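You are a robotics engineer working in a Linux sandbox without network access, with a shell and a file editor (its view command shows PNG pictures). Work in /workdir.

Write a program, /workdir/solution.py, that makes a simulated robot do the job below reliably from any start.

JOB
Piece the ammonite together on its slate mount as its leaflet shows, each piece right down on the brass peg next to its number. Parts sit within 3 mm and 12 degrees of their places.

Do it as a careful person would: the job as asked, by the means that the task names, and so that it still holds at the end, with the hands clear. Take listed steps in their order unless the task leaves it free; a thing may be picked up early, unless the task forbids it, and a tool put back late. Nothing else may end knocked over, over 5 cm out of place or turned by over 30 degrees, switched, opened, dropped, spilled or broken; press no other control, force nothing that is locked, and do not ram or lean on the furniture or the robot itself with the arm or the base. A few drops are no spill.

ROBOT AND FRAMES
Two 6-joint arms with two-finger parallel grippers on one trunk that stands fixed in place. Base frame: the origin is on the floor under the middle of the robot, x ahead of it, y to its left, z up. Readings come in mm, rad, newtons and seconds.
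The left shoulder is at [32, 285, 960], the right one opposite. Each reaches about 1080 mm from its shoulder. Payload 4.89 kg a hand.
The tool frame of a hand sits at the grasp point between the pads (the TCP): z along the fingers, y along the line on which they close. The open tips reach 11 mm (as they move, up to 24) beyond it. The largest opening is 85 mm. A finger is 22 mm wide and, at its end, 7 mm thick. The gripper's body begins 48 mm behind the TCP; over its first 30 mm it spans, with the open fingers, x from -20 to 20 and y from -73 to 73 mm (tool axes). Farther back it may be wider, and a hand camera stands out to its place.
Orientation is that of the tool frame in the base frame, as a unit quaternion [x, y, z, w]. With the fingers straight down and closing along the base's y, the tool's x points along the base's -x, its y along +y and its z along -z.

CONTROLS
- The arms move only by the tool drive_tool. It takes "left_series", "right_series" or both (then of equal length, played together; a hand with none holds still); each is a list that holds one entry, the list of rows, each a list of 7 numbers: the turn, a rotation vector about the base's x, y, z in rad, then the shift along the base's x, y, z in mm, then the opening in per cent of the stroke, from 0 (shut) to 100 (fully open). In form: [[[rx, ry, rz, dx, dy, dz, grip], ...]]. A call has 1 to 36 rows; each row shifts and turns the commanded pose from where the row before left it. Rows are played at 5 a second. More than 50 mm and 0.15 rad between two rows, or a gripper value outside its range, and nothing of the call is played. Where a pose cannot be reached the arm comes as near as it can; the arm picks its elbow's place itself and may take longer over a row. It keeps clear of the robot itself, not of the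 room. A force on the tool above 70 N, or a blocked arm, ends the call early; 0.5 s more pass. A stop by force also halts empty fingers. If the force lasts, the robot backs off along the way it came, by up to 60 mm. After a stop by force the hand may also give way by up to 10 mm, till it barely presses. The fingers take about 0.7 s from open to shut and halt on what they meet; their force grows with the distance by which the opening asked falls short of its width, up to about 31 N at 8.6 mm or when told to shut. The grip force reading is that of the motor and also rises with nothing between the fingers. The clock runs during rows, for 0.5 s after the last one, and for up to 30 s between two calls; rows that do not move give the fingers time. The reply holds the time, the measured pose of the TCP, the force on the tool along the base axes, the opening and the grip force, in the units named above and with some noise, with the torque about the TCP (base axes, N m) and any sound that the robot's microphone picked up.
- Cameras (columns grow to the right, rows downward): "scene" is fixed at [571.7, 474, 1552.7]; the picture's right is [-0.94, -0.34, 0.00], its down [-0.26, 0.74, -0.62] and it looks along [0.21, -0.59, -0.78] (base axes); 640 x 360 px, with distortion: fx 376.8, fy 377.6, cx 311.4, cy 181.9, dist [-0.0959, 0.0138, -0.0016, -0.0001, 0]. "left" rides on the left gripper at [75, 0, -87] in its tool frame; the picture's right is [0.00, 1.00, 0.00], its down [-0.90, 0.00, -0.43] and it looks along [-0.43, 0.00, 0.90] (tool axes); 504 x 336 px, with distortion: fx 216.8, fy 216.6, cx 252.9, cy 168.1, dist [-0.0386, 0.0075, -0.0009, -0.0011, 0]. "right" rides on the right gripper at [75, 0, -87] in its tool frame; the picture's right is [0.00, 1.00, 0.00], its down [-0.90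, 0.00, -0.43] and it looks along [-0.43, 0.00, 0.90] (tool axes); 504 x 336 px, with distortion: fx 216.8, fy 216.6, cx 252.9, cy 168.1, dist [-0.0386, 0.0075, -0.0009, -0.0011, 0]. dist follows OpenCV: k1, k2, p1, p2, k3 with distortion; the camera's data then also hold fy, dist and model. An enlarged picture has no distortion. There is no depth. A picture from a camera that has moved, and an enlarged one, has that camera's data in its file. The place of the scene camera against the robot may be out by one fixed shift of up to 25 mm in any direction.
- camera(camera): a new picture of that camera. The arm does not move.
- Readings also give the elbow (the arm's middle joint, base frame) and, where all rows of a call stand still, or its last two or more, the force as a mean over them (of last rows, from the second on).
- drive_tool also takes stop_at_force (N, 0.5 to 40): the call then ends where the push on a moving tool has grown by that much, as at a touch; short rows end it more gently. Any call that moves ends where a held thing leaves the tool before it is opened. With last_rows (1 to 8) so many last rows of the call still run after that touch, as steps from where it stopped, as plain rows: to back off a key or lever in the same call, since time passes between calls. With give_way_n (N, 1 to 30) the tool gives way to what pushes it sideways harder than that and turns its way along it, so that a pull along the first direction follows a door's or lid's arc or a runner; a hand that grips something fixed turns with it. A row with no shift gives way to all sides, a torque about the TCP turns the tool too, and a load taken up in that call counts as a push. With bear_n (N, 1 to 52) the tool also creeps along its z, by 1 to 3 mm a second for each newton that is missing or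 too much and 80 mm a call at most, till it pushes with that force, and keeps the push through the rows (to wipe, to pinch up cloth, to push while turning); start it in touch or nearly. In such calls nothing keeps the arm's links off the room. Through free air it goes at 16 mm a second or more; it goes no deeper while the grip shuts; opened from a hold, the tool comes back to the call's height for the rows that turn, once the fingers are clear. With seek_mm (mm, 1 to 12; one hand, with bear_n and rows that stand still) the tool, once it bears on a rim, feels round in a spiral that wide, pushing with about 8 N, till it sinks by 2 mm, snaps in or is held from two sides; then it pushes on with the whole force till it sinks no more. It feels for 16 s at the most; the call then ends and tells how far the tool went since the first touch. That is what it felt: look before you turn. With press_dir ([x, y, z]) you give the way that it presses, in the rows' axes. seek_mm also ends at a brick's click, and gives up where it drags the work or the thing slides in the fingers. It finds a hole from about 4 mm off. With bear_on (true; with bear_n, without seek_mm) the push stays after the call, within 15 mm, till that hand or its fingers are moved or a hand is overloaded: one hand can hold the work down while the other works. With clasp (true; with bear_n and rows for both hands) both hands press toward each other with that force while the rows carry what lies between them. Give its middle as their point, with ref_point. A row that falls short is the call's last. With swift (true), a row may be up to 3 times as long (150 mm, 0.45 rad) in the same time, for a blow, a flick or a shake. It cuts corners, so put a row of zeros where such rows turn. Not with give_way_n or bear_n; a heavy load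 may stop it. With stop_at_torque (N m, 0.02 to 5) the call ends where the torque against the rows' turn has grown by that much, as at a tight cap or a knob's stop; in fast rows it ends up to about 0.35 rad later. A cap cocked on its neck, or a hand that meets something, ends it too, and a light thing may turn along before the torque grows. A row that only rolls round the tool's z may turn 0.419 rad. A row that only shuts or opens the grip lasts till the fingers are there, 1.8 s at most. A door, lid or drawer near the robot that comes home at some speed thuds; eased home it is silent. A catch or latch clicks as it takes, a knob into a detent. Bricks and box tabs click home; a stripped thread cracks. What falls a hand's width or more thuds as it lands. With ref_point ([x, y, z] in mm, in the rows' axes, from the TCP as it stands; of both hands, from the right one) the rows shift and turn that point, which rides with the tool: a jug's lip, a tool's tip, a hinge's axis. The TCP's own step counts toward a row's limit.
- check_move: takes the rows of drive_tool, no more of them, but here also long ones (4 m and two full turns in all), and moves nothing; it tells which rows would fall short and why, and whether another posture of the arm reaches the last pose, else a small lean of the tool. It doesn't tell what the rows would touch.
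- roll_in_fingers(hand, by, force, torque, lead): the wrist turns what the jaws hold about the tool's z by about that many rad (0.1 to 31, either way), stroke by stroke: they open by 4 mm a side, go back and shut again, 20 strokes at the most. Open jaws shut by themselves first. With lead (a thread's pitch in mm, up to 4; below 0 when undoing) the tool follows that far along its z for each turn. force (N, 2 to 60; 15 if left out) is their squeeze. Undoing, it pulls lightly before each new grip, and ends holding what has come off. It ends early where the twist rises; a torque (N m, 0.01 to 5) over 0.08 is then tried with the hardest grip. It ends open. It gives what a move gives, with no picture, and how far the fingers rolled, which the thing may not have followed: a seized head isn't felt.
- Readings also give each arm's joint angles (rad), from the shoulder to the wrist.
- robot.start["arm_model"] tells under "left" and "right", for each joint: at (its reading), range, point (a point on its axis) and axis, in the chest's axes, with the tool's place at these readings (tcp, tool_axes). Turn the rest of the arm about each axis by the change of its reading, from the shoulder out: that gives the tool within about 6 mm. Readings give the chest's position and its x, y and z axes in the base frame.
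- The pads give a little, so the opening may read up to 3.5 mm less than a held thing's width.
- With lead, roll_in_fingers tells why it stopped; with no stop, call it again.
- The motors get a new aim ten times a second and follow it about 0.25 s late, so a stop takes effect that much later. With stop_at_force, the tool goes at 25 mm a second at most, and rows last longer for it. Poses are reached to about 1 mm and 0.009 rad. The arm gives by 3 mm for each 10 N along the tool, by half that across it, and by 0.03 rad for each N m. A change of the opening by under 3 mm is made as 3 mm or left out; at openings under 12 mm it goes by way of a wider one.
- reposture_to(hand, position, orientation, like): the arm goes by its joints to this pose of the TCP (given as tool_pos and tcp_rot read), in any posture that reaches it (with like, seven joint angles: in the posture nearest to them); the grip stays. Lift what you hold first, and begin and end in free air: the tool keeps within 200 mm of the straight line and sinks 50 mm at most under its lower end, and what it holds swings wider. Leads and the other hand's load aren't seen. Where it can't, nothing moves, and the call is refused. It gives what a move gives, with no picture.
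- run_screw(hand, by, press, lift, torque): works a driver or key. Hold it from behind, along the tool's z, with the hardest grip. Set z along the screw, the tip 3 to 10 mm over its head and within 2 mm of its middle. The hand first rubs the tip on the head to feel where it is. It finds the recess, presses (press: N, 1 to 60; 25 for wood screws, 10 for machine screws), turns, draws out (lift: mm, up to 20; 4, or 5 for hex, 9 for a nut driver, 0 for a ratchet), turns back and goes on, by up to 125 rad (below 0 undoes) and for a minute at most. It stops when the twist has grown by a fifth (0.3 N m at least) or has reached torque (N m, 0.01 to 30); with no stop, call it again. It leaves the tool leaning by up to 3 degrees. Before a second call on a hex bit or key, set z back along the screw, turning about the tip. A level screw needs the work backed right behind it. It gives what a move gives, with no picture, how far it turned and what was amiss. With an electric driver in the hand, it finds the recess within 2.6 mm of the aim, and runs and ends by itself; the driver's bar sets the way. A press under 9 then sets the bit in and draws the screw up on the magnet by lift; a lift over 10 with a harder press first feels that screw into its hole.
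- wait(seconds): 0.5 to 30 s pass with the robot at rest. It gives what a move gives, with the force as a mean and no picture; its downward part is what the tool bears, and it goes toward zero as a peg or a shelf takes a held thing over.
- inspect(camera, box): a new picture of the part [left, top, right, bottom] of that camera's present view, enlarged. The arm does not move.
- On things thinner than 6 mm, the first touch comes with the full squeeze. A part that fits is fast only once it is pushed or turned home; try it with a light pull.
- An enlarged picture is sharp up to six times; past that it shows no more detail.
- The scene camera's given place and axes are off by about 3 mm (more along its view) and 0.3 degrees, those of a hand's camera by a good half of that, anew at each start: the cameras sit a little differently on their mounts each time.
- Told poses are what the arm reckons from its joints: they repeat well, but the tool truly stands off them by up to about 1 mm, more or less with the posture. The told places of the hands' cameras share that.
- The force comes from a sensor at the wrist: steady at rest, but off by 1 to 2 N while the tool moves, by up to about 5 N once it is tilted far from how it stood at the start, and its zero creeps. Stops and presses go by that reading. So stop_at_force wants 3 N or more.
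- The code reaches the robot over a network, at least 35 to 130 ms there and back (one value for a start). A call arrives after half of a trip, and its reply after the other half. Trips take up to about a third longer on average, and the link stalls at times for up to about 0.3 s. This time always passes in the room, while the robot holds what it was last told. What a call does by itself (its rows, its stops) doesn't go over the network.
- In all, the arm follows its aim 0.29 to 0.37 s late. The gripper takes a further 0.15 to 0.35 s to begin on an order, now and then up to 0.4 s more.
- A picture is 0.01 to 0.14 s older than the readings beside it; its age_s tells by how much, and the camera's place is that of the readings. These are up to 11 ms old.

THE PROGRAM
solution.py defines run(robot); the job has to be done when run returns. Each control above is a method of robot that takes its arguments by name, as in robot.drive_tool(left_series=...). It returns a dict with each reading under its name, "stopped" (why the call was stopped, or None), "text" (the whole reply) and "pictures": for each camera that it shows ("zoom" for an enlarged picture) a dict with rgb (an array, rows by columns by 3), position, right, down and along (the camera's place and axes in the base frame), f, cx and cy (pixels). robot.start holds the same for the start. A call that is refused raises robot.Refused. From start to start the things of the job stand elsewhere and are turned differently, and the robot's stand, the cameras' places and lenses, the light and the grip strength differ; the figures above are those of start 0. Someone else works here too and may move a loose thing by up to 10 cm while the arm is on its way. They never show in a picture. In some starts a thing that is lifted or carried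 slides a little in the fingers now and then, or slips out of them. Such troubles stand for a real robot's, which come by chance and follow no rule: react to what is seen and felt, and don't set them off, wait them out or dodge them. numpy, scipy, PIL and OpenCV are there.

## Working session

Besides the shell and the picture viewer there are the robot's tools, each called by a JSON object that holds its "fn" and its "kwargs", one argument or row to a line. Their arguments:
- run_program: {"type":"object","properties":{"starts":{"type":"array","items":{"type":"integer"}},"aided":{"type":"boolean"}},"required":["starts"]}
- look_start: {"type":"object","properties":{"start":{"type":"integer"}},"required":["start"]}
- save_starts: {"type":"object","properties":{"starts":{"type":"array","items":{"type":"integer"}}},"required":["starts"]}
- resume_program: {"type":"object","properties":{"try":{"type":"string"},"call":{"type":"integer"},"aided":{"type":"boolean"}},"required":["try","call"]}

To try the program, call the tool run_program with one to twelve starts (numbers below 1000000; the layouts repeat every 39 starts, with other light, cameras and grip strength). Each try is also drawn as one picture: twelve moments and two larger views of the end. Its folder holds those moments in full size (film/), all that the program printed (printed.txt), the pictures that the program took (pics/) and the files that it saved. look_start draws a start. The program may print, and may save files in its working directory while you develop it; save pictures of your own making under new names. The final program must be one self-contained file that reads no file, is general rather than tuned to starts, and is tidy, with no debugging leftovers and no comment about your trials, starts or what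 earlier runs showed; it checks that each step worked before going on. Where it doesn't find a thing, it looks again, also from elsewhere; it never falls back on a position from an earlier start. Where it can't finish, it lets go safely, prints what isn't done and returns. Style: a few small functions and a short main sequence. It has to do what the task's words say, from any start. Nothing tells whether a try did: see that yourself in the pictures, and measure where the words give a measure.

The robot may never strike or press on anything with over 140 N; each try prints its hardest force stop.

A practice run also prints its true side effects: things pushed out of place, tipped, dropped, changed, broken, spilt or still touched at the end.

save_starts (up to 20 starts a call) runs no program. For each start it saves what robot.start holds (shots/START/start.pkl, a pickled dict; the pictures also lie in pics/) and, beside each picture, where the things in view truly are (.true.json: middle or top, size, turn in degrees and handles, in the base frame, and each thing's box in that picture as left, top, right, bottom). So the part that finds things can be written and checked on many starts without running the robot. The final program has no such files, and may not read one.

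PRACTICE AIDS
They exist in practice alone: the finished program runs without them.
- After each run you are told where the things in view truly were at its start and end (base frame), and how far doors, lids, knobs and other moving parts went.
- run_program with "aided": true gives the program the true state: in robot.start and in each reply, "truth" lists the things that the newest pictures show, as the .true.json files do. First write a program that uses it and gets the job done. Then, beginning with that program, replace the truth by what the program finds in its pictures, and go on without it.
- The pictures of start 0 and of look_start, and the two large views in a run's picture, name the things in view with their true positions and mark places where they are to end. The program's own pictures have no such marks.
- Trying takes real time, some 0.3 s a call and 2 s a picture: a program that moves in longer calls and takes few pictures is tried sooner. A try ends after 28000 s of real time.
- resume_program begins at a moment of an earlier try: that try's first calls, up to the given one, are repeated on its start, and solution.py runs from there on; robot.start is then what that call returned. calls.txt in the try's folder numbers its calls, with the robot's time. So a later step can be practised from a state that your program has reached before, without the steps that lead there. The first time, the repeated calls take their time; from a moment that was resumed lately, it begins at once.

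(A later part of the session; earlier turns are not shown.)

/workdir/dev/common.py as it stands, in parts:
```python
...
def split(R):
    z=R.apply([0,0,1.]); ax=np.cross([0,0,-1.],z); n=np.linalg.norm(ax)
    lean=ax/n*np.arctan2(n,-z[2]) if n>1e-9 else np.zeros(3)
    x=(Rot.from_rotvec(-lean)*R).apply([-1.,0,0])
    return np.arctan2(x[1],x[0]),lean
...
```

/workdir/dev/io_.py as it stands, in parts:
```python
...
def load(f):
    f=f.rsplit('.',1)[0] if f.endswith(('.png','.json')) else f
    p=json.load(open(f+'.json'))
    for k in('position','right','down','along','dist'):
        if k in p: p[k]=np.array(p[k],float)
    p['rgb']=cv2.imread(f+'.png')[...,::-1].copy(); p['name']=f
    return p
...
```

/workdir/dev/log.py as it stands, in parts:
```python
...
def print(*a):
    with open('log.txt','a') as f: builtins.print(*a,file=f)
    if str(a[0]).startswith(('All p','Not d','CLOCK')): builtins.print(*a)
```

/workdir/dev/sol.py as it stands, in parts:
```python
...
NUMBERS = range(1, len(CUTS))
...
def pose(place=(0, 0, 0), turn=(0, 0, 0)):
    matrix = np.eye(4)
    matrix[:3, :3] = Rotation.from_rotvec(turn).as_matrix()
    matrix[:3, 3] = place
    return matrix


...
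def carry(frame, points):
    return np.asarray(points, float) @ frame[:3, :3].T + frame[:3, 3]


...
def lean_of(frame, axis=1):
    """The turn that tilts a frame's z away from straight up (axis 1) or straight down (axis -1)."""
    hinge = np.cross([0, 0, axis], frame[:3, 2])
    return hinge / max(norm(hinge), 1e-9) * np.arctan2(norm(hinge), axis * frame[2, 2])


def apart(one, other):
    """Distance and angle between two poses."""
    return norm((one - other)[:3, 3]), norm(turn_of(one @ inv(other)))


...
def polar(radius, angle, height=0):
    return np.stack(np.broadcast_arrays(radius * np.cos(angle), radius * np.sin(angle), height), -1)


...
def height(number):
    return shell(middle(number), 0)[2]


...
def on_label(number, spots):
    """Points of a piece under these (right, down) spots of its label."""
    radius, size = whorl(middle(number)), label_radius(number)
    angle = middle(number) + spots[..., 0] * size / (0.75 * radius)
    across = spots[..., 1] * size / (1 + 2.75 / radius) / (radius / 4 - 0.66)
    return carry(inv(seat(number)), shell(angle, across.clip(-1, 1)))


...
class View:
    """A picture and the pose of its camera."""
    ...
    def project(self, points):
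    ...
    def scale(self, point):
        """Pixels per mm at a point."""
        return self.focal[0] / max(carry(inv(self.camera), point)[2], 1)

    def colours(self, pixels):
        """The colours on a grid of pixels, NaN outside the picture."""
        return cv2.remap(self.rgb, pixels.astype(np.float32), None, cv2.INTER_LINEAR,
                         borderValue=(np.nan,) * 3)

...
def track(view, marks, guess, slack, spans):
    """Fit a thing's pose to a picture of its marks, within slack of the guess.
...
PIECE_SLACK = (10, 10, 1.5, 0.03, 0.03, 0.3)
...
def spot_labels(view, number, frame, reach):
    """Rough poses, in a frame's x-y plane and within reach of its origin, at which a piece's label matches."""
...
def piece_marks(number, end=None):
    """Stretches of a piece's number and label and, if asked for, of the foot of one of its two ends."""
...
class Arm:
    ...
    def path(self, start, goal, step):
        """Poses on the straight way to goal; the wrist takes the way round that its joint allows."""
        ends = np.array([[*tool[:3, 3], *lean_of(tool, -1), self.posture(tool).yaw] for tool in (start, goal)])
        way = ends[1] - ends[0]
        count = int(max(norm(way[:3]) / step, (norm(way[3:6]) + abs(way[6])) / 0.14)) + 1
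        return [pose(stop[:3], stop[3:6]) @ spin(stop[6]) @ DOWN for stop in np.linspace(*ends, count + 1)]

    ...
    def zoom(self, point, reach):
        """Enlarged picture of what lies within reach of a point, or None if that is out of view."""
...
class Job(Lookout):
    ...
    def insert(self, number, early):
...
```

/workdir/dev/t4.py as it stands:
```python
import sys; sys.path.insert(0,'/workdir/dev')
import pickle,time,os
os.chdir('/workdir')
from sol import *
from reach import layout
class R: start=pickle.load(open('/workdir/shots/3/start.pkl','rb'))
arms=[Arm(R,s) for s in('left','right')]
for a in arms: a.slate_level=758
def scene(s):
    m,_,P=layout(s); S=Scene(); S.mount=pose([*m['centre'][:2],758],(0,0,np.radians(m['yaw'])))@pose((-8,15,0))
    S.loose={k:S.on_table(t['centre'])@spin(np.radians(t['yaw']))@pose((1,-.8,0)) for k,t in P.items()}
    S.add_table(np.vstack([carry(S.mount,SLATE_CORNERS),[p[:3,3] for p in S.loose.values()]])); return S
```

View /workdir/runs/020_start31/film.png

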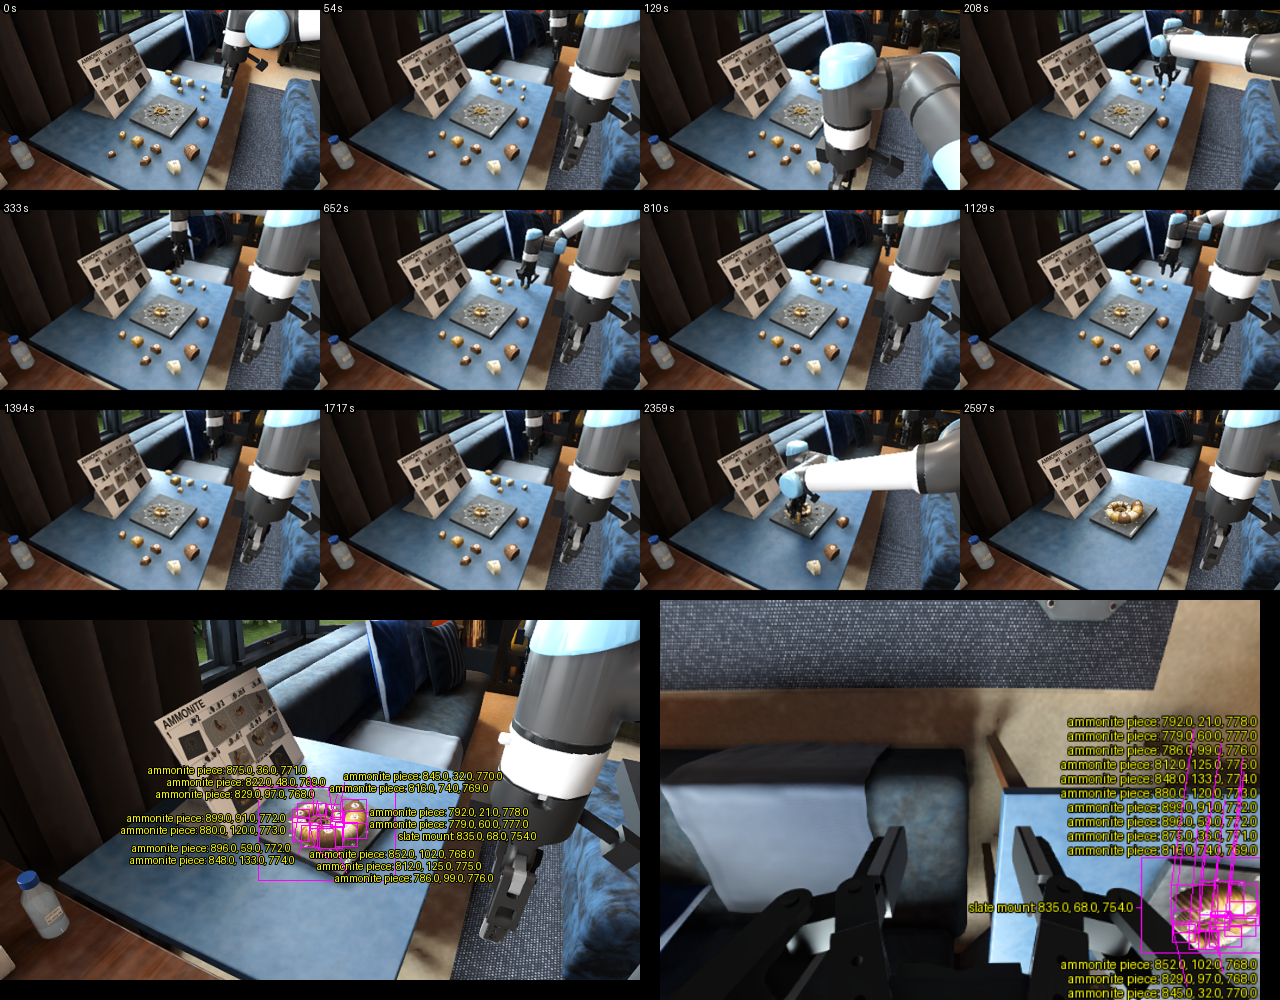

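```bash
cd /workdir; cat dev/mont.py; python - <<'E'
import json,glob,os,numpy as np
calls={int(l.split()[0]):l.split()[1] for l in open('runs/020_start31/calls.txt')}
fs=sorted(glob.glob('runs/020_start31/pics/*_zoom.json'),key=lambda f:int(os.path.basename(f).split('_')[0]))
print(json.load(open(fs[0])))
for f in fs[:150]:
    j=json.load(open(f)); k=int(os.path.basename(f).split('_')[0])
    p=np.array(j['position']); a=np.array(j['along']); t=p+a*(760-p[2])/a[2]
    print(k,calls.get(k),p.round(),t[:2].round(),round(j['f']))
E
```

```text
import sys,cv2,numpy as np
def mont(ims,cols,scale=1):
    h=max(i.shape[0] for i in ims); w=max(i.shape[1] for i in ims)
    rows=(len(ims)+cols-1)//cols
    o=np.zeros((rows*h,cols*w,3),np.uint8)
    for k,i in enumerate(ims):
        o[k//cols*h:k//cols*h+i.shape[0],k%cols*w:k%cols*w+i.shape[1]]=i
    if scale!=1: o=cv2.resize(o,None,fx=scale,fy=scale,interpolation=cv2.INTER_CUBIC if scale>1 else cv2.INTER_AREA)
    return o
if __name__=='__main__':
    out,cols,scale=sys.argv[1],int(sys.argv[2]),float(sys.argv[3])
    ims=[]
    for f in sys.argv[4:]:
        i=cv2.imread(f); cv2.putText(i,f.split('/')[-1][:-4],(2,12),0,0.4,(0,255,0)); ims.append(i)
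    cv2.imwrite(out,mont(ims,cols,scale))
{'position': [740.3, 1.3, 1030.8], 'right': [-0.0007, 1.0, -0.0009], 'down': [0.9021, 0.001, 0.4315], 'along': [0.4315, -0.0005, -0.9021], 'f': 203.0, 'cx': 251.6, 'cy': 165.2, 'age_s': 0.027}
7 15.8 [7.400e+02 1.000e+00 1.031e+03] [870.   1.] 203
10 18.8 [870. 204. 918.] [838.  75.] 305
12 22.0 [796. 118. 965.] [811.  85.] 312
15 28.1 [698. 135. 906.] [830.  76.] 308
17 29.7 [777.  73. 964.] [812.  83.] 311
20 37.6 [759. -39. 918.] [833.  69.] 306
25 46.9 [729. 163. 920.] [819.  65.] 308
28 49.9 [714.  26. 965.] [750.  21.] 320
30 54.3 [711.  -5. 908.] [836.  74.] 306
33 60.5 [744. -12. 964.] [754.  22.] 319
35 63.0 [871. -60. 920.] [820.  63.] 309
38 65.9 [ 540. -302. 1046.] [ 627. -300.] 503
40 68.4 [ 690. -301. 1045.] [ 778. -301.] 502
43 74.6 [ 816. -302. 1038.] [ 928. -301.] 503
45 77.5 [ 869. -308. 1016.] [1026. -308.] 553
48 80.5 [ 837. -177. 1016.] [ 994. -177.] 578
50 83.2 [ 803. -156. 1038.] [ 914. -156.] 510
53 88.2 [ 689. -152. 1046.] [ 777. -152.] 499
55 95.8 [ 540. -152. 1046.] [ 628. -152.] 502
58 98.3 [ 5.390e+02 -1.000e+00  1.046e+03] [627.  -1.] 503
60 101.2 [ 689.   -2. 1045.] [777.  -3.] 499
63 107.3 [ 749.  -36. 1038.] [863. -35.] 541
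65 110.2 [ 796.  -58. 1016.] [952. -58.] 608
71 118.8 [ 837.  173. 1017.] [995. 172.] 574
73 121.0 [ 798.  155. 1038.] [909. 155.] 510
76 123.9 [ 690.  149. 1046.] [778. 149.] 502
78 126.7 [ 539.  147. 1046.] [628. 148.] 499
81 131.7 [ 540.  298. 1046.] [628. 298.] 499
83 134.7 [ 690.  299. 1046.] [778. 298.] 499
86 137.4 [ 816.  298. 1038.] [928. 298.] 499
88 140.2 [ 868.  305. 1016.] [1025.  307.] 550
90 142.7 [ 874.  447. 1016.] [1032.  446.] 540
93 149.1 [ 816.  448. 1038.] [928. 448.] 502
95 151.8 [ 689.  448. 1045.] [779. 449.] 499
97 154.7 [ 540.  449. 1046.] [626. 449.] 503
100 157.9 [ 489.  498. 1046.] [579. 498.] 499
102 160.6 [ 640.  498. 1046.] [728. 498.] 499
104 163.6 [ 781.  499. 1043.] [877. 498.] 499
107 168.9 [ 857.  496. 1024.] [1000.  496.] 525
109 172.2 [ 862.  350. 1024.] [1005.  350.] 518
111 175.2 [ 782.  348. 1044.] [879. 348.] 499
114 177.6 [ 640.  349. 1046.] [728. 350.] 499
116 180.4 [ 489.  348. 1046.] [577. 348.] 499
118 182.8 [ 489.  198. 1046.] [578. 198.] 499
121 192.3 [ 639.  199. 1046.] [727. 199.] 496
123 194.9 [ 782.  198. 1044.] [879. 198.] 502
125 198.0 [ 838.  210. 1024.] [980. 211.] 536
128 203.4 [ 796.   86. 1024.] [938.  87.] 573
130 207.7 [ 754.   62. 1044.] [851.  61.] 517
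132 211.8 [ 640.   48. 1046.] [727.  48.] 499
135 218.2 [ 489.   49. 1046.] [578.  49.] 499
137 220.5 [ 490. -102. 1045.] [ 578. -102.] 499
139 228.4 [ 639. -101. 1046.] [ 728. -102.] 499
141 230.6 [ 695.  -44. 1044.] [790. -43.] 539
144 231.8 [ 744.  -20. 1024.] [887. -20.] 606
148 237.4 [ 849. -258. 1024.] [ 992. -258.] 532
151 240.8 [ 781. -252. 1044.] [ 878. -252.] 502
153 245.0 [ 639. -252. 1045.] [ 728. -251.] 502
158 255.1 [ 703. -216.  934.] [ 713. -135.] 371
160 257.4 [ 704. -217.  880.] [ 711. -158.] 1037
164 265.2 [ 703. -216.  864.] [ 710. -166.] 913
168 269.4 [770. 130. 892.] [832. 116.] 914
169 270.4 [770. 130. 892.] [832. 116.] 365
172 272.3 [780. 118. 888.] [840. 105.] 342
173 273.3 [780. 118. 888.] [840. 105.] 914
177 282.4 [780. 118. 878.] [836. 106.] 914
180 286.0 [780. 118. 899.] [846. 104.] 1068
183 296.2 [955. 438. 933.] [911. 371.] 370
186 301.5 [954. 442. 882.] [922. 393.] 1036
190 307.2 [954. 440. 865.] [927. 398.] 891
194 314.1 [877. 139. 893.] [826. 103.] 891
195 317.2 [877. 139. 893.] [826. 103.] 340
202 329.4 [892. 138. 888.] [842. 103.] 344
203 333.1 [892. 138. 888.] [842. 103.] 891
209 345.1 [890. 140. 877.] [845. 107.] 891
212 347.5 [890. 140. 898.] [837. 101.] 1022
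218 363.2 [ 752. -168.  934.] [ 733. -247.] 378
220 366.6 [ 645. -241. 1046.] [ 734. -240.] 503
222 369.9 [ 647. -241. 1046.] [ 735. -240.] 499
224 372.0 [ 497. -240. 1046.] [ 585. -241.] 502
226 375.5 [ 646. -391. 1046.] [ 736. -391.] 502
229 378.9 [ 647.  -90. 1046.] [734. -89.] 499
231 384.1 [ 787. -241. 1043.] [ 885. -241.] 499
233 402.8 [ 497. -390. 1045.] [ 586. -390.] 499
235 407.1 [ 497.  -90. 1046.] [585. -92.] 502
237 410.1 [ 787. -391. 1042.] [ 884. -392.] 502
240 414.9 [ 768.  -98. 1042.] [867. -97.] 510
242 418.2 [777. -85. 930.] [ 732. -249.] 286
244 423.6 [ 608. -116.  913.] [ 736. -244.] 285
246 426.1 [ 562. -286.  913.] [ 740. -239.] 285
248 429.2 [ 694. -251.  992.] [ 733. -241.] 284
251 432.5 [ 686. -410.  914.] [ 733. -235.] 285
253 436.3 [ 847. -357.  928.] [ 729. -237.] 285
256 443.5 [778. -84. 914.] [ 739. -233.] 636
258 447.2 [ 610. -117.  899.] [ 726. -236.] 630
261 451.5 [ 562. -286.  899.] [ 723. -244.] 636
263 455.2 [ 695. -253.  977.] [ 732. -243.] 630
265 460.4 [ 686. -414.  899.] [ 730. -254.] 636
267 463.7 [ 848. -358.  913.] [ 740. -249.] 630
269 467.1 [ 650. -242. 1047.] [ 738. -241.] 502
285 497.5 [ 642. -246. 1046.] [ 730. -247.] 499
287 500.9 [ 641. -247. 1045.] [ 728. -246.] 503
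289 506.0 [ 491. -246. 1046.] [ 579. -246.] 502
291 521.6 [ 640. -397. 1046.] [ 729. -397.] 502
293 526.9 [ 641.  -96. 1046.] [731. -95.] 500
295 530.1 [ 783. -246. 1042.] [ 878. -246.] 499
297 532.7 [ 491. -396. 1046.] [ 579. -397.] 502
300 537.8 [ 491.  -96. 1045.] [579. -96.] 499
302 540.9 [ 783. -397. 1044.] [ 880. -397.] 502
304 544.8 [ 770. -102. 1044.] [ 866. -102.] 510
306 547.3 [770. -90. 928.] [ 727. -253.] 284
308 550.5 [ 603. -120.  914.] [ 732. -252.] 285
310 553.8 [ 556. -290.  914.] [ 733. -245.] 284
312 557.7 [ 687. -257.  992.] [ 728. -246.] 284
315 565.0 [ 680. -415.  914.] [ 728. -241.] 284
317 568.7 [ 842. -363.  929.] [ 723. -243.] 287
320 572.9 [770. -90. 915.] [ 729. -240.] 642
322 576.5 [ 604. -122.  898.] [ 720. -240.] 636
324 581.7 [ 556. -292.  898.] [ 716. -251.] 636
326 585.1 [ 688. -258.  977.] [ 726. -249.] 636
329 590.6 [ 680. -418.  899.] [ 724. -259.] 636
331 594.2 [ 841. -365.  913.] [ 734. -256.] 630
333 597.5 [ 643. -247. 1046.] [ 733. -247.] 502
348 627.6 [ 641. -247. 1046.] [ 730. -247.] 502
350 643.1 [ 642. -246. 1045.] [ 730. -247.] 502
352 648.3 [ 492. -246. 1046.] [ 578. -246.] 499
355 653.7 [ 642. -397. 1046.] [ 731. -397.] 499
357 656.6 [ 641.  -96. 1046.] [731. -96.] 499
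359 660.3 [ 784. -245. 1043.] [ 880. -247.] 499
361 663.4 [ 491. -396. 1046.] [ 580. -396.] 499
363 667.3 [ 492.  -96. 1046.] [581. -97.] 499
365 669.8 [ 783. -397. 1043.] [ 880. -397.] 502
367 673.0 [ 769. -103. 1043.] [ 867. -101.] 510
369 676.2 [772. -91. 928.] [ 727. -251.] 284
372 682.9 [ 603. -120.  913.] [ 732. -251.] 287
374 687.1 [ 557. -290.  914.] [ 735. -244.] 285
376 690.8 [ 688. -256.  992.] [ 728. -247.] 285
378 695.1 [ 681. -415.  914.] [ 728. -241.] 285
380 698.8 [ 842. -363.  929.] [ 722. -241.] 285
383 704.2 [774. -90. 912.] [ 734. -236.] 630
385 707.7 [ 604. -122.  898.] [ 720. -239.] 636
387 711.0 [ 558. -292.  899.] [ 719. -252.] 636
389 713.5 [ 689. -258.  978.] [ 726. -248.] 630
392 720.3 [ 680. -418.  899.] [ 725. -260.] 636
394 728.4 [ 843. -366.  913.] [ 736. -256.] 636
396 729.3 [ 643. -246. 1046.] [ 732. -245.] 503
411 770.8 [ 641. -246. 1046.] [ 729. -246.] 499
413 775.1 [ 642. -247. 1046.] [ 730. -247.] 502
415 777.7 [ 491. -248. 1046.] [ 579. -245.] 503
417 781.0 [ 641. -397. 1046.] [ 731. -397.] 502
```

```bash
cd /workdir; P=runs/020_start31/pics; python dev/mont.py /tmp/m.png 3 1 $P/040_zoom.png $P/153_zoom.png $P/218_zoom.png $P/220_zoom.png $P/263_zoom.png $P/269_zoom.png; cat dev/t22.py; cat dev/io_.py | head -40
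```

```text
import sys; sys.path.insert(0,'/workdir/dev')
from io_ import load,mont
from t4 import *
import glob,os
run,k=sys.argv[1],int(sys.argv[2]); S=scene(int(run.split('start')[-1])); P=S.loose[k]; ims=[]
for f in sorted(glob.glob(run+'/pics/*zoom.png'),key=lambda f:int(os.path.basename(f).split('_')[0]))[11:36]:
    v=View(load(f)); q=v.project(carry(P,[0,0,height(k)]))
    if not(0<q[0]<504 and 0<q[1]<336): continue
    c=v.camera[:3,3]; d=v.camera[:3,:3]@[*((np.array([252,168])-v.centre)/v.focal),1]; at=c+d*(768-c[2])/d[2]; frame=pose((*at[:2],740))
    print(f,q.round(),at.round(),(P[:3,3]-frame[:3,3]).round())
    for number in NUMBERS:
        marks=piece_marks(number)
        for g in spot_labels(v,number,frame,88):
            p,(ink,rim)=track(v,marks,g,PIECE_SLACK,(1.5,1,.6,.5))
            if apart(p,P)[0]<15: print('   ',number,p[:3,3].round(),round(ink/len(marks[0][0]),2),rim,np.degrees(lean_of(p)).round(),round((ink+2*rim)*label_radius(number)))
    print('  read',{n:p[:3,3].round() for n,p in read_labels(v,frame,88).items()})
    ims.append(v.rgb[...,::-1].astype(np.uint8))
cv2.imwrite('/tmp/m.png',mont(ims,2,1))
import json,glob,cv2,numpy as np,sys
sys.path.insert(0,'/workdir/dev')
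from common import *
from mont import mont
def load(f):
    f=f.rsplit('.',1)[0] if f.endswith(('.png','.json')) else f
    p=json.load(open(f+'.json'))
    for k in('position','right','down','along','dist'):
        if k in p: p[k]=np.array(p[k],float)
    p['rgb']=cv2.imread(f+'.png')[...,::-1].copy(); p['name']=f
    return p
def ortho(p,c,yaw,half,res):
    g=np.arange(-half,half,res)+res/2
    u,v=np.meshgrid(g,-g)
    cs,sn=np.cos(yaw),np.sin(yaw)
    X=np.stack([c[0]+cs*u-sn*v,c[1]+sn*u+cs*v,np.full_like(u,c[2])],-1)
    q=proj(p,X).astype(np.float32)
    return cv2.remap(p['rgb'],q[...,0],q[...,1],cv2.INTER_LINEAR)
def show(im,f='/tmp/a.png'): cv2.imwrite(f,im[...,::-1] if im.ndim==3 else im)
```

View /tmp/m.png

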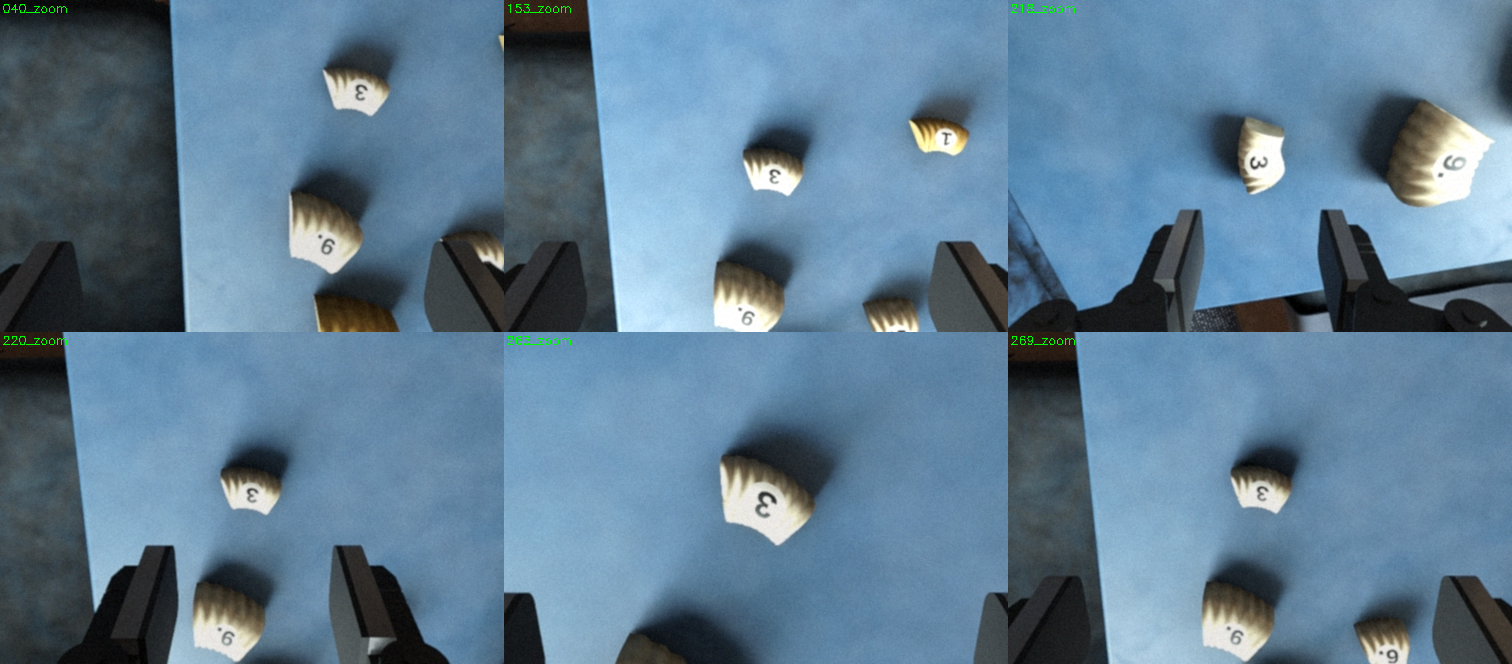

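```bash
cd /workdir; export OMP_NUM_THREADS=1 OPENBLAS_NUM_THREADS=1; cat > dev/t30.py <<'E'
import sys; sys.path.insert(0,'/workdir/dev')
from io_ import load
from sol import *
run=sys.argv[1]; k=int(sys.argv[2]); at=np.array([float(sys.argv[3]),float(sys.argv[4]),740])
for n in sys.argv[5:]:
    v=View(load(f'{run}/pics/{int(n):03d}_zoom.png'))
    print(n,'max',np.percentile(v.rgb.reshape(-1,3),99.8,axis=0),v.rgb.max((0,1)))
    for number in NUMBERS:
        marks=piece_marks(number)
        for g in spot_labels(v,number,pose(at),25):
            p,(ink,rim)=track(v,marks,g,PIECE_SLACK,(1.5,1,.6,.5))
            margin = on_label(number, polar(0.9, np.linspace(0, 2 * np.pi, 60))[None, :, :2])
            c=v.colours(v.project(carry(p, margin)))[0]
            if ink/len(marks[0][0])>0.7: print('   ',number,p[:3,3].round(),round(ink/len(marks[0][0]),2),round(rim/len(marks[1][0]),2),np.degrees(lean_of(p)).round(),'margin min',c.min(0).round(),'med',np.median(c,0).round())
E
python dev/t30.py runs/020_start31 3 734 -242 40 153 218 220 222 248 263 269; grep -c . runs/020_start31/calls.txt; python - <<'E'
import json,glob,os,numpy as np
calls={int(l.split()[0]):l.split()[1] for l in open('/workdir/runs/020_start31/calls.txt')}
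fs=sorted(glob.glob('/workdir/runs/020_start31/pics/*_zoom.json'),key=lambda f:int(os.path.basename(f).split('_')[0]))
last=None
for f in fs:
    j=json.load(open(f)); k=int(os.path.basename(f).split('_')[0])
    p=np.array(j['position']); a=np.array(j['along']); t=p+a*(760-p[2])/a[2]
    if last and k-last>9 and 260<k<1050: print(k,calls.get(k),t[:2].round(),round(j['f']))
    last=k
E
```

```text
40 max [229. 227. 223.] [236. 235. 231.]
    2 [ 732. -242.  741.] 0.74 0.02 [ 0. -0.  0.] margin min [207. 205. 195.] med [225. 223. 219.]
    3 [ 732. -242.  739.] 0.99 0.32 [-0.  0.  0.] margin min [196. 194. 177.] med [225. 223. 219.]
153 max [255. 255. 255.] [255. 255. 255.]
    2 [ 732. -242.  740.] 0.72 0.12 [-0. -0.  0.] margin min [233. 233. 218.] med [254. 254. 253.]
    2 [ 733. -242.  741.] 0.79 0.02 [-0. -1.  0.] margin min [239. 239. 226.] med [254. 254. 254.]
    3 [ 732. -242.  740.] 0.97 0.32 [ 0.  1. -0.] margin min [227. 225. 209.] med [254. 254. 252.]
218 max [255. 255. 255.] [255. 255. 255.]
    2 [ 733. -240.  741.] 0.78 0.08 [-0. -0.  0.] margin min [230. 231. 219.] med [254. 254. 251.]
    3 [ 732. -240.  738.] 0.99 0.4 [ 0.  0. -0.] margin min [216. 215. 201.] med [254. 253. 250.]
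220 max [234. 232. 228.] [239. 237. 237.]
    2 [ 732. -242.  741.] 0.78 0.1 [-0. -1.  0.] margin min [209. 209. 200.] med [233. 231. 227.]
    2 [ 732. -242.  740.] 0.71 0.15 [-0. -0.  0.] margin min [202. 205. 192.] med [233. 230. 227.]
    3 [ 731. -242.  740.] 0.97 0.38 [-0.  1.  0.] margin min [194. 195. 182.] med [232. 230. 225.]
222 max [251. 249. 245.] [255. 253. 251.]
    2 [ 733. -242.  741.] 0.81 0.05 [-0. -1.  0.] margin min [219. 219. 210.] med [248. 246. 241.]
    3 [ 732. -242.  740.] 0.97 0.35 [-0.  1.  0.] margin min [209. 207. 193.] med [248. 245. 239.]
248 max [252. 250. 246.] [255. 255. 254.]
    2 [ 733. -242.  741.] 0.86 0.1 [ 0. -1.  0.] margin min [223. 225. 213.] med [251. 249. 244.]
    2 [ 732. -242.  741.] 0.76 0.3 [ 0. -0.  0.] margin min [211. 211. 196.] med [247. 247. 240.]
    3 [ 732. -242.  741.] 0.96 0.4 [ 0.  0. -0.] margin min [208. 206. 192.] med [250. 248. 241.]
263 max [237. 235. 230.] [242. 241. 236.]
    3 [ 732. -242.  739.] 1.0 0.38 [ 0.  1. -0.] margin min [200. 199. 185.] med [233. 231. 227.]
269 max [235. 233. 229.] [240. 238. 235.]
    2 [ 732. -242.  741.] 0.75 0.08 [-0. -1.  0.] margin min [205. 207. 196.] med [231. 230. 225.]
    3 [ 731. -242.  740.] 0.97 0.35 [ 0.  1. -0.] margin min [191. 191. 179.] med [231. 229. 223.]
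1382
285 497.5 [ 730. -247.] 499
348 627.6 [ 730. -247.] 502
411 770.8 [ 729. -246.] 499
473 897.5 [ 729. -247.] 502
535 1023.0 [ 729. -245.] 503
596 1148.0 [ 729. -247.] 502
657 1272.2 [ 729. -247.] 502
718 1396.3 [ 729. -246.] 502
779 1519.4 [ 729. -244.] 503
839 1640.5 [ 728. -245.] 499
900 1763.8 [ 729. -245.] 502
960 1891.4 [ 729. -246.] 499
1020 1990.5 [ 729. -246.] 499
```

```bash
cd /workdir; cat dev/t4.py; echo ----; cat dev/t23.py; echo ----; cat dev/t24.py; echo ----; cat dev/t25.py; ls runs; df -h /workdir | tail -1
```

```text
import sys; sys.path.insert(0,'/workdir/dev')
import pickle,time,os
os.chdir('/workdir')
from sol import *
from reach import layout
class R: start=pickle.load(open('/workdir/shots/3/start.pkl','rb'))
arms=[Arm(R,s) for s in('left','right')]
for a in arms: a.slate_level=758
def scene(s):
    m,_,P=layout(s); S=Scene(); S.mount=pose([*m['centre'][:2],758],(0,0,np.radians(m['yaw'])))@pose((-8,15,0))
    S.loose={k:S.on_table(t['centre'])@spin(np.radians(t['yaw']))@pose((1,-.8,0)) for k,t in P.items()}
    S.add_table(np.vstack([carry(S.mount,SLATE_CORNERS),[p[:3,3] for p in S.loose.values()]])); return S
----
from t20 import *
S=scene(11); S.fitted={1,2,3,4}; [S.loose.pop(i) for i in (1,2,3,4)]
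import re
p=S.on_table((680,230))@spin(0)@rests(5)[3]
import sol
for yaw in np.radians([92,92+90,92+180,92-90]):
  for m in (3.5,1.5,0.5):
    sol.HAND_MARGIN=m
    r=rests(5)[3]; q=spin(yaw)@r; c=carry(q,centre_of(5)); q=pose((689-c[0],223-c[1],740))@q
    S.loose[5]=q; S.unread={5}; L=dict(S.loose)
    print(np.degrees(yaw),m,q[:3,3].round(),solve(S,5)); S.loose=L
----
import sys; sys.path.insert(0,'/workdir/dev')
from io_ import load,mont
from t4 import *
import glob,os
# close-ups: try each number at the depth that its zoom implies
for run in sys.argv[1:]:
    out=[]
    for f in sorted(glob.glob(run+'/pics/*zoom.png'),key=lambda f:int(os.path.basename(f).split('_')[0]))[36:]:
        v=View(load(f))
        if v.focal[0]<500 or v.camera[2,3]>930: continue
        c=v.camera[:3,3]; d=v.camera[:3,:3]@[*((np.array([252,168])-v.centre)/v.focal),1]; best=None
        for k in NUMBERS:
            depth=(14+height(k)/2)*v.focal[0]/168; at=c+d*depth-[0,0,height(k)/2]
            if not 732<at[2]<800: continue
            marks=piece_marks(k)
            for g in spot_labels(v,k,pose(at),14):
                p,(ink,rim)=track(v,marks,g,PIECE_SLACK,(1.5,1,.6,.5)); s=ink/len(marks[0][0])
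                if s>.75 and (best is None or (ink+2*rim)*label_radius(k)>best[0]): best=((ink+2*rim)*label_radius(k),k,round(s,2),int(rim),in_glare(v,k,p),f[-12:-9])
        if best: out.append(best[1:])
    print(run,len(out),sorted(out,key=lambda b:b[2])[:12])
----
import sys; sys.path.insert(0,'/workdir/dev')
from io_ import load,mont
from t4 import *
import glob,os
for run in sys.argv[1:]:
    S=scene(int(run.split('start')[-1])); got=Counter(); bad=[]
    for f in sorted(glob.glob(run+'/pics/*zoom.png'),key=lambda f:int(os.path.basename(f).split('_')[0]))[11:35]:
        v=View(load(f))
        if v.camera[2,3]<990: continue
        c=v.camera[:3,3]; d=v.camera[:3,:3]@[*((np.array([252,168])-v.centre)/v.focal),1]; at=c+d*(768-c[2])/d[2]
        for k,p in read_labels(v,pose((*at[:2],740)),88).items():
            if k in S.loose and apart(p,S.loose[k])[0]<8: got[k]+=1
            else: bad.append((f[-12:-9],k,p[:3,3].round()))
    print(run,'missing',[k for k in S.loose if k not in got],'bad',bad,flush=True)
003_start0
004_start0
005_start25
006_start19
006_start25
007_start19
008_start10
008_start16
008_start23
008_start3
009_start25
010_start25
011_start25
012_start25
012_start5
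013_start25
014_start0
014_start10
014_start3
014_start7
015_start16
015_start23
015_start5
015_start7
016_start16
016_start9
017_start11
017_start9
018_start0
018_start17
018_start25
018_start5
019_start22
019_start7
020_start29
020_start30
020_start31
020_start32
/dev/vda        252G  4.0G   78G   5% /
```

{"fn": "save_starts", "kwargs": {
  "starts": [29,30,31,32]
}}

```text
shots/29: start.pkl, pics/000_scene.true.json, pics/000_right.true.json, pics/000_left.true.json
shots/30: start.pkl, pics/000_scene.true.json, pics/000_right.true.json, pics/000_left.true.json
shots/31: start.pkl, pics/000_scene.true.json, pics/000_right.true.json, pics/000_left.true.json
shots/32: start.pkl, pics/000_scene.true.json, pics/000_right.true.json, pics/000_left.true.json
```

```bash
cd /workdir; export OMP_NUM_THREADS=1 OPENBLAS_NUM_THREADS=1; cat > dev/t31.py <<'E'
import sys; sys.path.insert(0,'/workdir/dev')
from io_ import load,mont
from t4 import *
import glob,os
out=[]
for run in sys.argv[2:]:
    S=scene(int(run.split('start')[-1])); n=0
    for f in sorted(glob.glob(run+'/pics/*zoom.png'),key=lambda f:int(os.path.basename(f).split('_')[0]))[11:36]:
      for gain in (1,1.45):
        v=View(load(f))
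        if v.camera[2,3]<990: continue
        v.rgb=np.minimum(v.rgb*gain,255)*(1 if gain==1 else 0.85)
        c=v.camera[:3,3]; d=v.camera[:3,:3]@[*((np.array([252,168])-v.centre)/v.focal),1]; at=c+d*(768-c[2])/d[2]
        if min(norm(p[:2,3]-at[:2]) for p in S.loose.values())>130 and norm(S.mount[:2,3]-at[:2])>170: continue
        for k in NUMBERS:
            marks=piece_marks(k)
            for g in spot_labels(v,k,pose((*at[:2],740)),98):
                p,(ink,rim)=track(v,marks,g,PIECE_SLACK,(1.5,1,.6,.5)); leg=ink/len(marks[0][0])
                if leg<0.75: continue
                ring=v.colours(v.project(carry(p,on_label(k,polar(np.array([[0.8],[0.9],[1.15]]),np.linspace(0,2*np.pi,60))[...,:2])))).min(2)
                dd,da=apart(p,S.loose[k]); near=min(S.loose,key=lambda j:norm((S.loose[j]-p)[:2,3]))
                out.append(dict(f=f,gain=gain,k=k,leg=leg,edged=rim/len(marks[1][0]),ring=ring,true=dd<8 and da<.4,near=near if norm((S.loose[near]-p)[:2,3])<25 else 0,p=p,at=at,pix=v.project(carry(p,[0,0,height(k)])),scale=v.scale(p[:3,3])))
    print(run,len(out),flush=True)
pickle.dump(out,open(sys.argv[1],'wb'))
E
(python dev/t31.py /tmp/c1.pkl runs/018_start0 runs/018_start25 runs/007_start19 runs/014_start10 runs/016_start16 runs/015_start23 runs/014_start3 runs/018_start5 runs/019_start7 > /tmp/c1.log 2>&1 &
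python dev/t31.py /tmp/c2.pkl runs/017_start9 runs/017_start11 runs/018_start17 runs/019_start22 runs/020_start29 runs/020_start30 runs/020_start31 runs/020_start32 > /tmp/c2.log 2>&1; wait); cat /tmp/c1.log /tmp/c2.log
```

```text
runs/018_start0 127
runs/018_start25 220
runs/007_start19 220
runs/014_start10 322
runs/016_start16 407
runs/015_start23 520
runs/014_start3 630
runs/018_start5 723
runs/019_start7 829
runs/017_start9 115
runs/017_start11 211
runs/018_start17 288
runs/019_start22 401
runs/020_start29 547
runs/020_start30 667
runs/020_start31 766
runs/020_start32 883
```

```bash
cd /workdir; cat > dev/t32.py <<'E'
import pickle,numpy as np
from collections import Counter
C=pickle.load(open('/tmp/c1.pkl','rb'))+pickle.load(open('/tmp/c2.pkl','rb'))
for c in C:
    r=c['ring']; c['med']=np.median(r[1]); c['even']=r[1].min()/c['med']; c['even8']=r[0].min()/np.median(r[0]); c['wash']=np.mean(r[2]>0.88*c['med'])
    c['old']=c['leg']>.85 and (c['edged']>.4 or r[1].min()>205)
def row(c): return '%s g%.2f k%d on%d leg %.2f edged %.2f even %.2f med %.0f wash %.2f'%(c['f'][5:-9].replace('/pics',''),c['gain'],c['k'],c['near'],c['leg'],c['edged'],c['even'],c['med'],c['wash'])
if __name__=='__main__':
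    T=[c for c in C if c['true']]; F=[c for c in C if not c['true']]
    print(len(T),len(F),'true rejected by old',sum(not c['old'] for c in T))
    for g in (1,1.45):
        t=[c for c in T if c['gain']==g]
        for k in('leg','edged','even','med'): print(g,k,np.nanpercentile([c[k] for c in t],[0,1,5,25,50]).round(2))
    print('TRUE low edge'); 
    t=[c for c in T if c['edged']<=.4]
    print(len(t)); 
    for k in('leg','edged','even','med'): print(k,np.nanpercentile([c[k] for c in t],[0,1,5,25,50]).round(2))
    for c in sorted(t,key=lambda c:c['even'])[:14]: print(' ',row(c))
    print('FALSE'); f=[c for c in F if c['leg']>.85]; print(len(f),Counter((c['k'],c['near']) for c in f))
    for c in sorted(f,key=lambda c:-c['leg'])[:45]: print(' ',row(c))
E
python dev/t32.py
```

```text
683 1029 true rejected by old 28
1 leg [0.8  0.86 0.97 1.   1.  ]
1 edged [0.   0.24 0.42 0.9  1.  ]
1 even [0.14 0.75 0.81 0.91 0.95]
1 med [ 92.82 145.06 187.4  214.82 232.93]
1.45 leg [0.75 0.78 0.83 0.97 1.  ]
1.45 edged [0.   0.02 0.1  0.59 1.  ]
1.45 even [0.17 0.84 0.9  0.98 1.  ]
1.45 med [114.41 176.21 215.25 216.75 216.75]
TRUE low edge
72
leg [0.76 0.78 0.84 0.98 0.99]
edged [0.   0.   0.02 0.1  0.22]
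even [0.81 0.87 0.95 0.99 1.  ]
med [216.34 216.62 216.75 216.75 216.75]
  016_start16/039 g1.00 k3 on3 leg 0.96 edged 0.28 even 0.90 med 244 wash 0.63
  017_start9/041 g1.00 k3 on3 leg 0.99 edged 0.35 even 0.96 med 217 wash 0.62
  016_start16/041 g1.00 k9 on9 leg 0.99 edged 0.23 even 0.96 med 252 wash 0.73
  014_start3/041 g1.00 k9 on9 leg 0.99 edged 0.40 even 0.97 med 254 wash 0.68
  017_start9/044 g1.00 k9 on9 leg 1.00 edged 0.28 even 0.98 med 216 wash 0.75
  014_start3/051 g1.45 k6 on6 leg 0.91 edged 0.28 even 1.00 med 217 wash 0.70
  017_start9/054 g1.45 k3 on3 leg 1.00 edged 0.30 even 1.00 med 217 wash 0.68
  014_start3/054 g1.45 k6 on6 leg 0.90 edged 0.28 even 1.00 med 217 wash 0.70
  018_start0/038 g1.45 k3 on3 leg 0.99 edged 0.40 even 1.00 med 217 wash 0.75
  019_start7/041 g1.45 k9 on9 leg 1.00 edged 0.15 even 1.00 med 217 wash 0.87
  018_start5/038 g1.45 k3 on3 leg 0.99 edged 0.20 even 1.00 med 217 wash 0.72
  017_start9/054 g1.45 k6 on6 leg 1.00 edged 0.20 even 1.00 med 217 wash 0.82
  018_start0/040 g1.45 k9 on9 leg 1.00 edged 0.10 even 1.00 med 217 wash 0.93
  018_start0/043 g1.45 k9 on9 leg 1.00 edged 0.07 even 1.00 med 217 wash 0.98
FALSE
416 Counter({(2, 12): 52, (1, 12): 44, (3, 13): 39, (6, 9): 37, (1, 11): 35, (13, 12): 35, (12, 13): 31, (10, 13): 29, (1, 13): 29, (9, 6): 24, (1, 14): 19, (7, 0): 12, (13, 10): 10, (1, 10): 9, (8, 6): 4, (5, 6): 3, (1, 0): 2, (8, 5): 1, (1, 4): 1})
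  018_start0/048 g1.00 k3 on13 leg 1.00 edged 0.15 even 0.21 med 235 wash 0.43
  018_start0/055 g1.45 k1 on11 leg 1.00 edged 0.40 even 0.32 med 217 wash 0.50
  018_start25/049 g1.00 k3 on13 leg 1.00 edged 0.12 even 0.25 med 197 wash 0.47
  018_start25/049 g1.45 k3 on13 leg 1.00 edged 0.12 even 0.27 med 214 wash 0.50
  018_start25/083 g1.00 k2 on12 leg 1.00 edged 0.20 even 0.13 med 208 wash 0.52
  018_start25/083 g1.45 k2 on12 leg 1.00 edged 0.17 even 0.16 med 217 wash 0.67
  014_start10/048 g1.45 k1 on13 leg 1.00 edged 0.30 even 0.23 med 217 wash 0.48
  015_start23/049 g1.00 k1 on13 leg 1.00 edged 0.23 even 0.33 med 252 wash 0.52
  015_start23/084 g1.00 k2 on12 leg 1.00 edged 0.15 even 0.28 med 222 wash 0.47
  015_start23/096 g1.00 k2 on12 leg 1.00 edged 0.25 even 0.27 med 233 wash 0.45
  015_start23/096 g1.45 k1 on12 leg 1.00 edged 0.05 even 0.28 med 217 wash 0.88
  014_start3/082 g1.00 k2 on12 leg 1.00 edged 0.23 even 0.32 med 231 wash 0.38
  014_start3/082 g1.45 k2 on12 leg 1.00 edged 0.25 even 0.42 med 217 wash 0.72
  018_start5/080 g1.00 k2 on12 leg 1.00 edged 0.17 even 0.17 med 239 wash 0.48
  019_start7/051 g1.00 k3 on13 leg 1.00 edged 0.15 even 0.07 med 176 wash 0.47
  019_start7/051 g1.45 k3 on13 leg 1.00 edged 0.12 even 0.06 med 208 wash 0.47
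  017_start9/084 g1.00 k2 on12 leg 1.00 edged 0.17 even 0.32 med 224 wash 0.52
  017_start11/050 g1.00 k3 on13 leg 1.00 edged 0.12 even 0.28 med 230 wash 0.48
  017_start11/095 g1.45 k1 on12 leg 1.00 edged 0.25 even 0.17 med 217 wash 0.53
  018_start17/082 g1.00 k2 on12 leg 1.00 edged 0.20 even 0.17 med 186 wash 0.47
  018_start17/082 g1.45 k2 on12 leg 1.00 edged 0.20 even 0.20 med 217 wash 0.47
  018_start17/106 g1.00 k1 on0 leg 1.00 edged 0.90 even 0.97 med 242 wash 0.00
  019_start22/082 g1.00 k1 on14 leg 1.00 edged 0.30 even 0.60 med 253 wash 0.47
  019_start22/096 g1.00 k1 on12 leg 1.00 edged 0.33 even 0.35 med 245 wash 0.43
  020_start29/056 g1.00 k1 on11 leg 1.00 edged 0.42 even 0.43 med 222 wash 0.37
  020_start29/064 g1.45 k1 on13 leg 1.00 edged 0.30 even 0.41 med 217 wash 0.43
  020_start29/081 g1.00 k2 on12 leg 1.00 edged 0.23 even 0.42 med 206 wash 0.43
  020_start29/084 g1.00 k2 on12 leg 1.00 edged 0.20 even 0.42 med 196 wash 0.42
  020_start29/084 g1.45 k2 on12 leg 1.00 edged 0.25 even 0.40 med 216 wash 0.57
  020_start29/096 g1.00 k1 on12 leg 1.00 edged 0.28 even 0.32 med 229 wash 0.42
  020_start30/084 g1.00 k2 on12 leg 1.00 edged 0.17 even 0.43 med 218 wash 0.48
  020_start30/096 g1.45 k2 on12 leg 1.00 edged 0.12 even 0.71 med 217 wash 0.87
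  020_start31/081 g1.00 k2 on12 leg 1.00 edged 0.15 even 0.25 med 241 wash 0.65
  020_start31/081 g1.45 k2 on12 leg 1.00 edged 0.07 even 0.39 med 217 wash 0.90
  020_start31/083 g1.00 k1 on10 leg 1.00 edged 0.30 even 0.13 med 249 wash 0.40
  020_start32/084 g1.45 k1 on12 leg 1.00 edged 0.15 even 0.24 med 217 wash 0.73
  018_start25/051 g1.45 k3 on13 leg 0.99 edged 0.12 even 0.31 med 208 wash 0.48
  018_start5/050 g1.45 k3 on13 leg 0.99 edged 0.17 even 0.22 med 196 wash 0.43
  017_start11/050 g1.45 k3 on13 leg 0.99 edged 0.12 even 0.36 med 216 wash 0.52
  020_start29/066 g1.45 k3 on13 leg 0.99 edged 0.10 even 0.24 med 203 wash 0.50
  020_start30/049 g1.00 k3 on13 leg 0.99 edged 0.10 even 0.22 med 229 wash 0.47
  020_start30/049 g1.45 k3 on13 leg 0.99 edged 0.07 even 0.29 med 217 wash 0.50
  020_start32/051 g1.00 k3 on13 leg 0.99 edged 0.10 even 0.28 med 215 wash 0.47
  016_start16/084 g1.00 k2 on12 leg 0.99 edged 0.17 even 0.31 med 143 wash 0.48
  016_start16/084 g1.45 k2 on12 leg 0.99 edged 0.17 even 0.31 med 177 wash 0.48
```

```bash
cd /workdir; cat > dev/t33.py <<'E'
from t32 import *
from itertools import groupby
rules={'old':(lambda c:c['old'],lambda c:c['leg']+c['edged']/2),
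 'edge or even.7':(lambda c:c['leg']>.85 and (c['edged']>.4 or c['even']>.7),lambda c:c['leg']+c['edged']/2),
 'edge or even.7, rank+even':(lambda c:c['leg']>.85 and (c['edged']>.4 or c['even']>.7),lambda c:c['leg']+c['edged']/2+min(c['even'],.8)/2),
 'even.65 only':(lambda c:c['leg']>.85 and c['even']>.65,lambda c:c['leg']+c['edged']/2),
 'even.7&(edge or leg.92)':(lambda c:c['even']>.65 and (c['leg']>.85 and c['edged']>.4 or c['leg']>.92),lambda c:c['leg']+c['edged']/2),
 'even.7&(edge or bright170)':(lambda c:c['leg']>.85 and c['even']>.65 and (c['edged']>.4 or c['med']>170),lambda c:c['leg']+c['edged']/2),
 }
for name,(ok,rank) in rules.items():
    good=Counter(); bad=[]
    for key,g in groupby(C,lambda c:(c['f'],c['gain'])):
        taken=[]; got={}
        for c in sorted(filter(ok,g),key=lambda c:-rank(c)):
            if all(np.linalg.norm(c['pix']-o)>12*c['scale'] for o in taken):
                taken.append(c['pix'])
                if np.abs(c['p'][:2,3]-c['at'][:2]).max()<88: got.setdefault(c['k'],c)
        for c in got.values():
            if c['true']: good[c['gain']]+=1
            else: bad.append(c)
    print(name,dict(good),len(bad))
    for c in bad: print('     ',row(c),c['p'][:3,3].round())
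print('true w/ low even')
for c in sorted([c for c in C if c['true']],key=lambda c:c['even'])[:10]: print(' ',row(c))
E
cd dev; python t33.py
```

```text
old {1: 296, 1.45: 253} 3
      019_start7/083 g1.45 k2 on12 leg 0.93 edged 0.15 even 0.96 med 217 wash 0.92 [834. 261. 739.]
      018_start17/106 g1.00 k1 on0 leg 1.00 edged 0.90 even 0.97 med 242 wash 0.00 [ 752. -160.  741.]
      018_start17/106 g1.45 k1 on0 leg 0.90 edged 0.35 even 1.00 med 217 wash 0.42 [ 753. -160.  740.]
edge or even.7 {1: 297, 1.45: 253} 5
      014_start3/051 g1.00 k7 on0 leg 0.87 edged 0.15 even 0.81 med 118 wash 0.73 [1044.  -63.  740.]
      014_start3/051 g1.45 k7 on0 leg 0.91 edged 0.17 even 0.81 med 145 wash 0.73 [1044.  -64.  740.]
      019_start7/083 g1.45 k2 on12 leg 0.93 edged 0.15 even 0.96 med 217 wash 0.92 [834. 261. 739.]
      018_start17/106 g1.00 k1 on0 leg 1.00 edged 0.90 even 0.97 med 242 wash 0.00 [ 752. -160.  741.]
      018_start17/106 g1.45 k1 on0 leg 0.90 edged 0.35 even 1.00 med 217 wash 0.42 [ 753. -160.  740.]
edge or even.7, rank+even {1: 297, 1.45: 253} 5
      014_start3/051 g1.00 k7 on0 leg 0.87 edged 0.15 even 0.81 med 118 wash 0.73 [1044.  -63.  740.]
      014_start3/051 g1.45 k7 on0 leg 0.91 edged 0.17 even 0.81 med 145 wash 0.73 [1044.  -64.  740.]
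      019_start7/083 g1.45 k2 on12 leg 0.93 edged 0.15 even 0.96 med 217 wash 0.92 [834. 261. 739.]
      018_start17/106 g1.00 k1 on0 leg 1.00 edged 0.90 even 0.97 med 242 wash 0.00 [ 752. -160.  741.]
      018_start17/106 g1.45 k1 on0 leg 0.90 edged 0.35 even 1.00 med 217 wash 0.42 [ 753. -160.  740.]
even.65 only {1: 294, 1.45: 252} 5
      014_start3/051 g1.00 k7 on0 leg 0.87 edged 0.15 even 0.81 med 118 wash 0.73 [1044.  -63.  740.]
      014_start3/051 g1.45 k7 on0 leg 0.91 edged 0.17 even 0.81 med 145 wash 0.73 [1044.  -64.  740.]
      019_start7/083 g1.45 k2 on12 leg 0.93 edged 0.15 even 0.96 med 217 wash 0.92 [834. 261. 739.]
      018_start17/106 g1.00 k1 on0 leg 1.00 edged 0.90 even 0.97 med 242 wash 0.00 [ 752. -160.  741.]
      018_start17/106 g1.45 k1 on0 leg 0.90 edged 0.35 even 1.00 med 217 wash 0.42 [ 753. -160.  740.]
even.7&(edge or leg.92) {1: 294, 1.45: 248} 2
      019_start7/083 g1.45 k2 on12 leg 0.93 edged 0.15 even 0.96 med 217 wash 0.92 [834. 261. 739.]
      018_start17/106 g1.00 k1 on0 leg 1.00 edged 0.90 even 0.97 med 242 wash 0.00 [ 752. -160.  741.]
even.7&(edge or bright170) {1: 294, 1.45: 252} 3
      019_start7/083 g1.45 k2 on12 leg 0.93 edged 0.15 even 0.96 med 217 wash 0.92 [834. 261. 739.]
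      018_start17/106 g1.00 k1 on0 leg 1.00 edged 0.90 even 0.97 med 242 wash 0.00 [ 752. -160.  741.]
      018_start17/106 g1.45 k1 on0 leg 0.90 edged 0.35 even 1.00 med 217 wash 0.42 [ 753. -160.  740.]
true w/ low even
  018_start0/068 g1.00 k4 on4 leg 1.00 edged 0.85 even 0.14 med 212 wash 0.00
  018_start0/068 g1.45 k4 on4 leg 1.00 edged 0.85 even 0.17 med 217 wash 0.00
  018_start0/070 g1.45 k4 on4 leg 1.00 edged 1.00 even 0.73 med 217 wash 0.00
  018_start0/070 g1.00 k4 on4 leg 1.00 edged 1.00 even 0.91 med 194 wash 0.00
  018_start0/073 g1.00 k8 on8 leg 1.00 edged 1.00 even 0.92 med 235 wash 0.00
  018_start0/070 g1.00 k8 on8 leg 1.00 edged 1.00 even 0.93 med 224 wash 0.00
  018_start0/055 g1.00 k1 on1 leg 1.00 edged 0.90 even 0.93 med 240 wash 0.00
  018_start0/081 g1.00 k14 on14 leg 0.95 edged 1.00 even 0.95 med 224 wash 0.00
  018_start0/050 g1.00 k13 on13 leg 0.99 edged 1.00 even 0.96 med 246 wash 0.00
  018_start0/038 g1.00 k3 on3 leg 0.99 edged 0.65 even 0.96 med 241 wash 0.35
```

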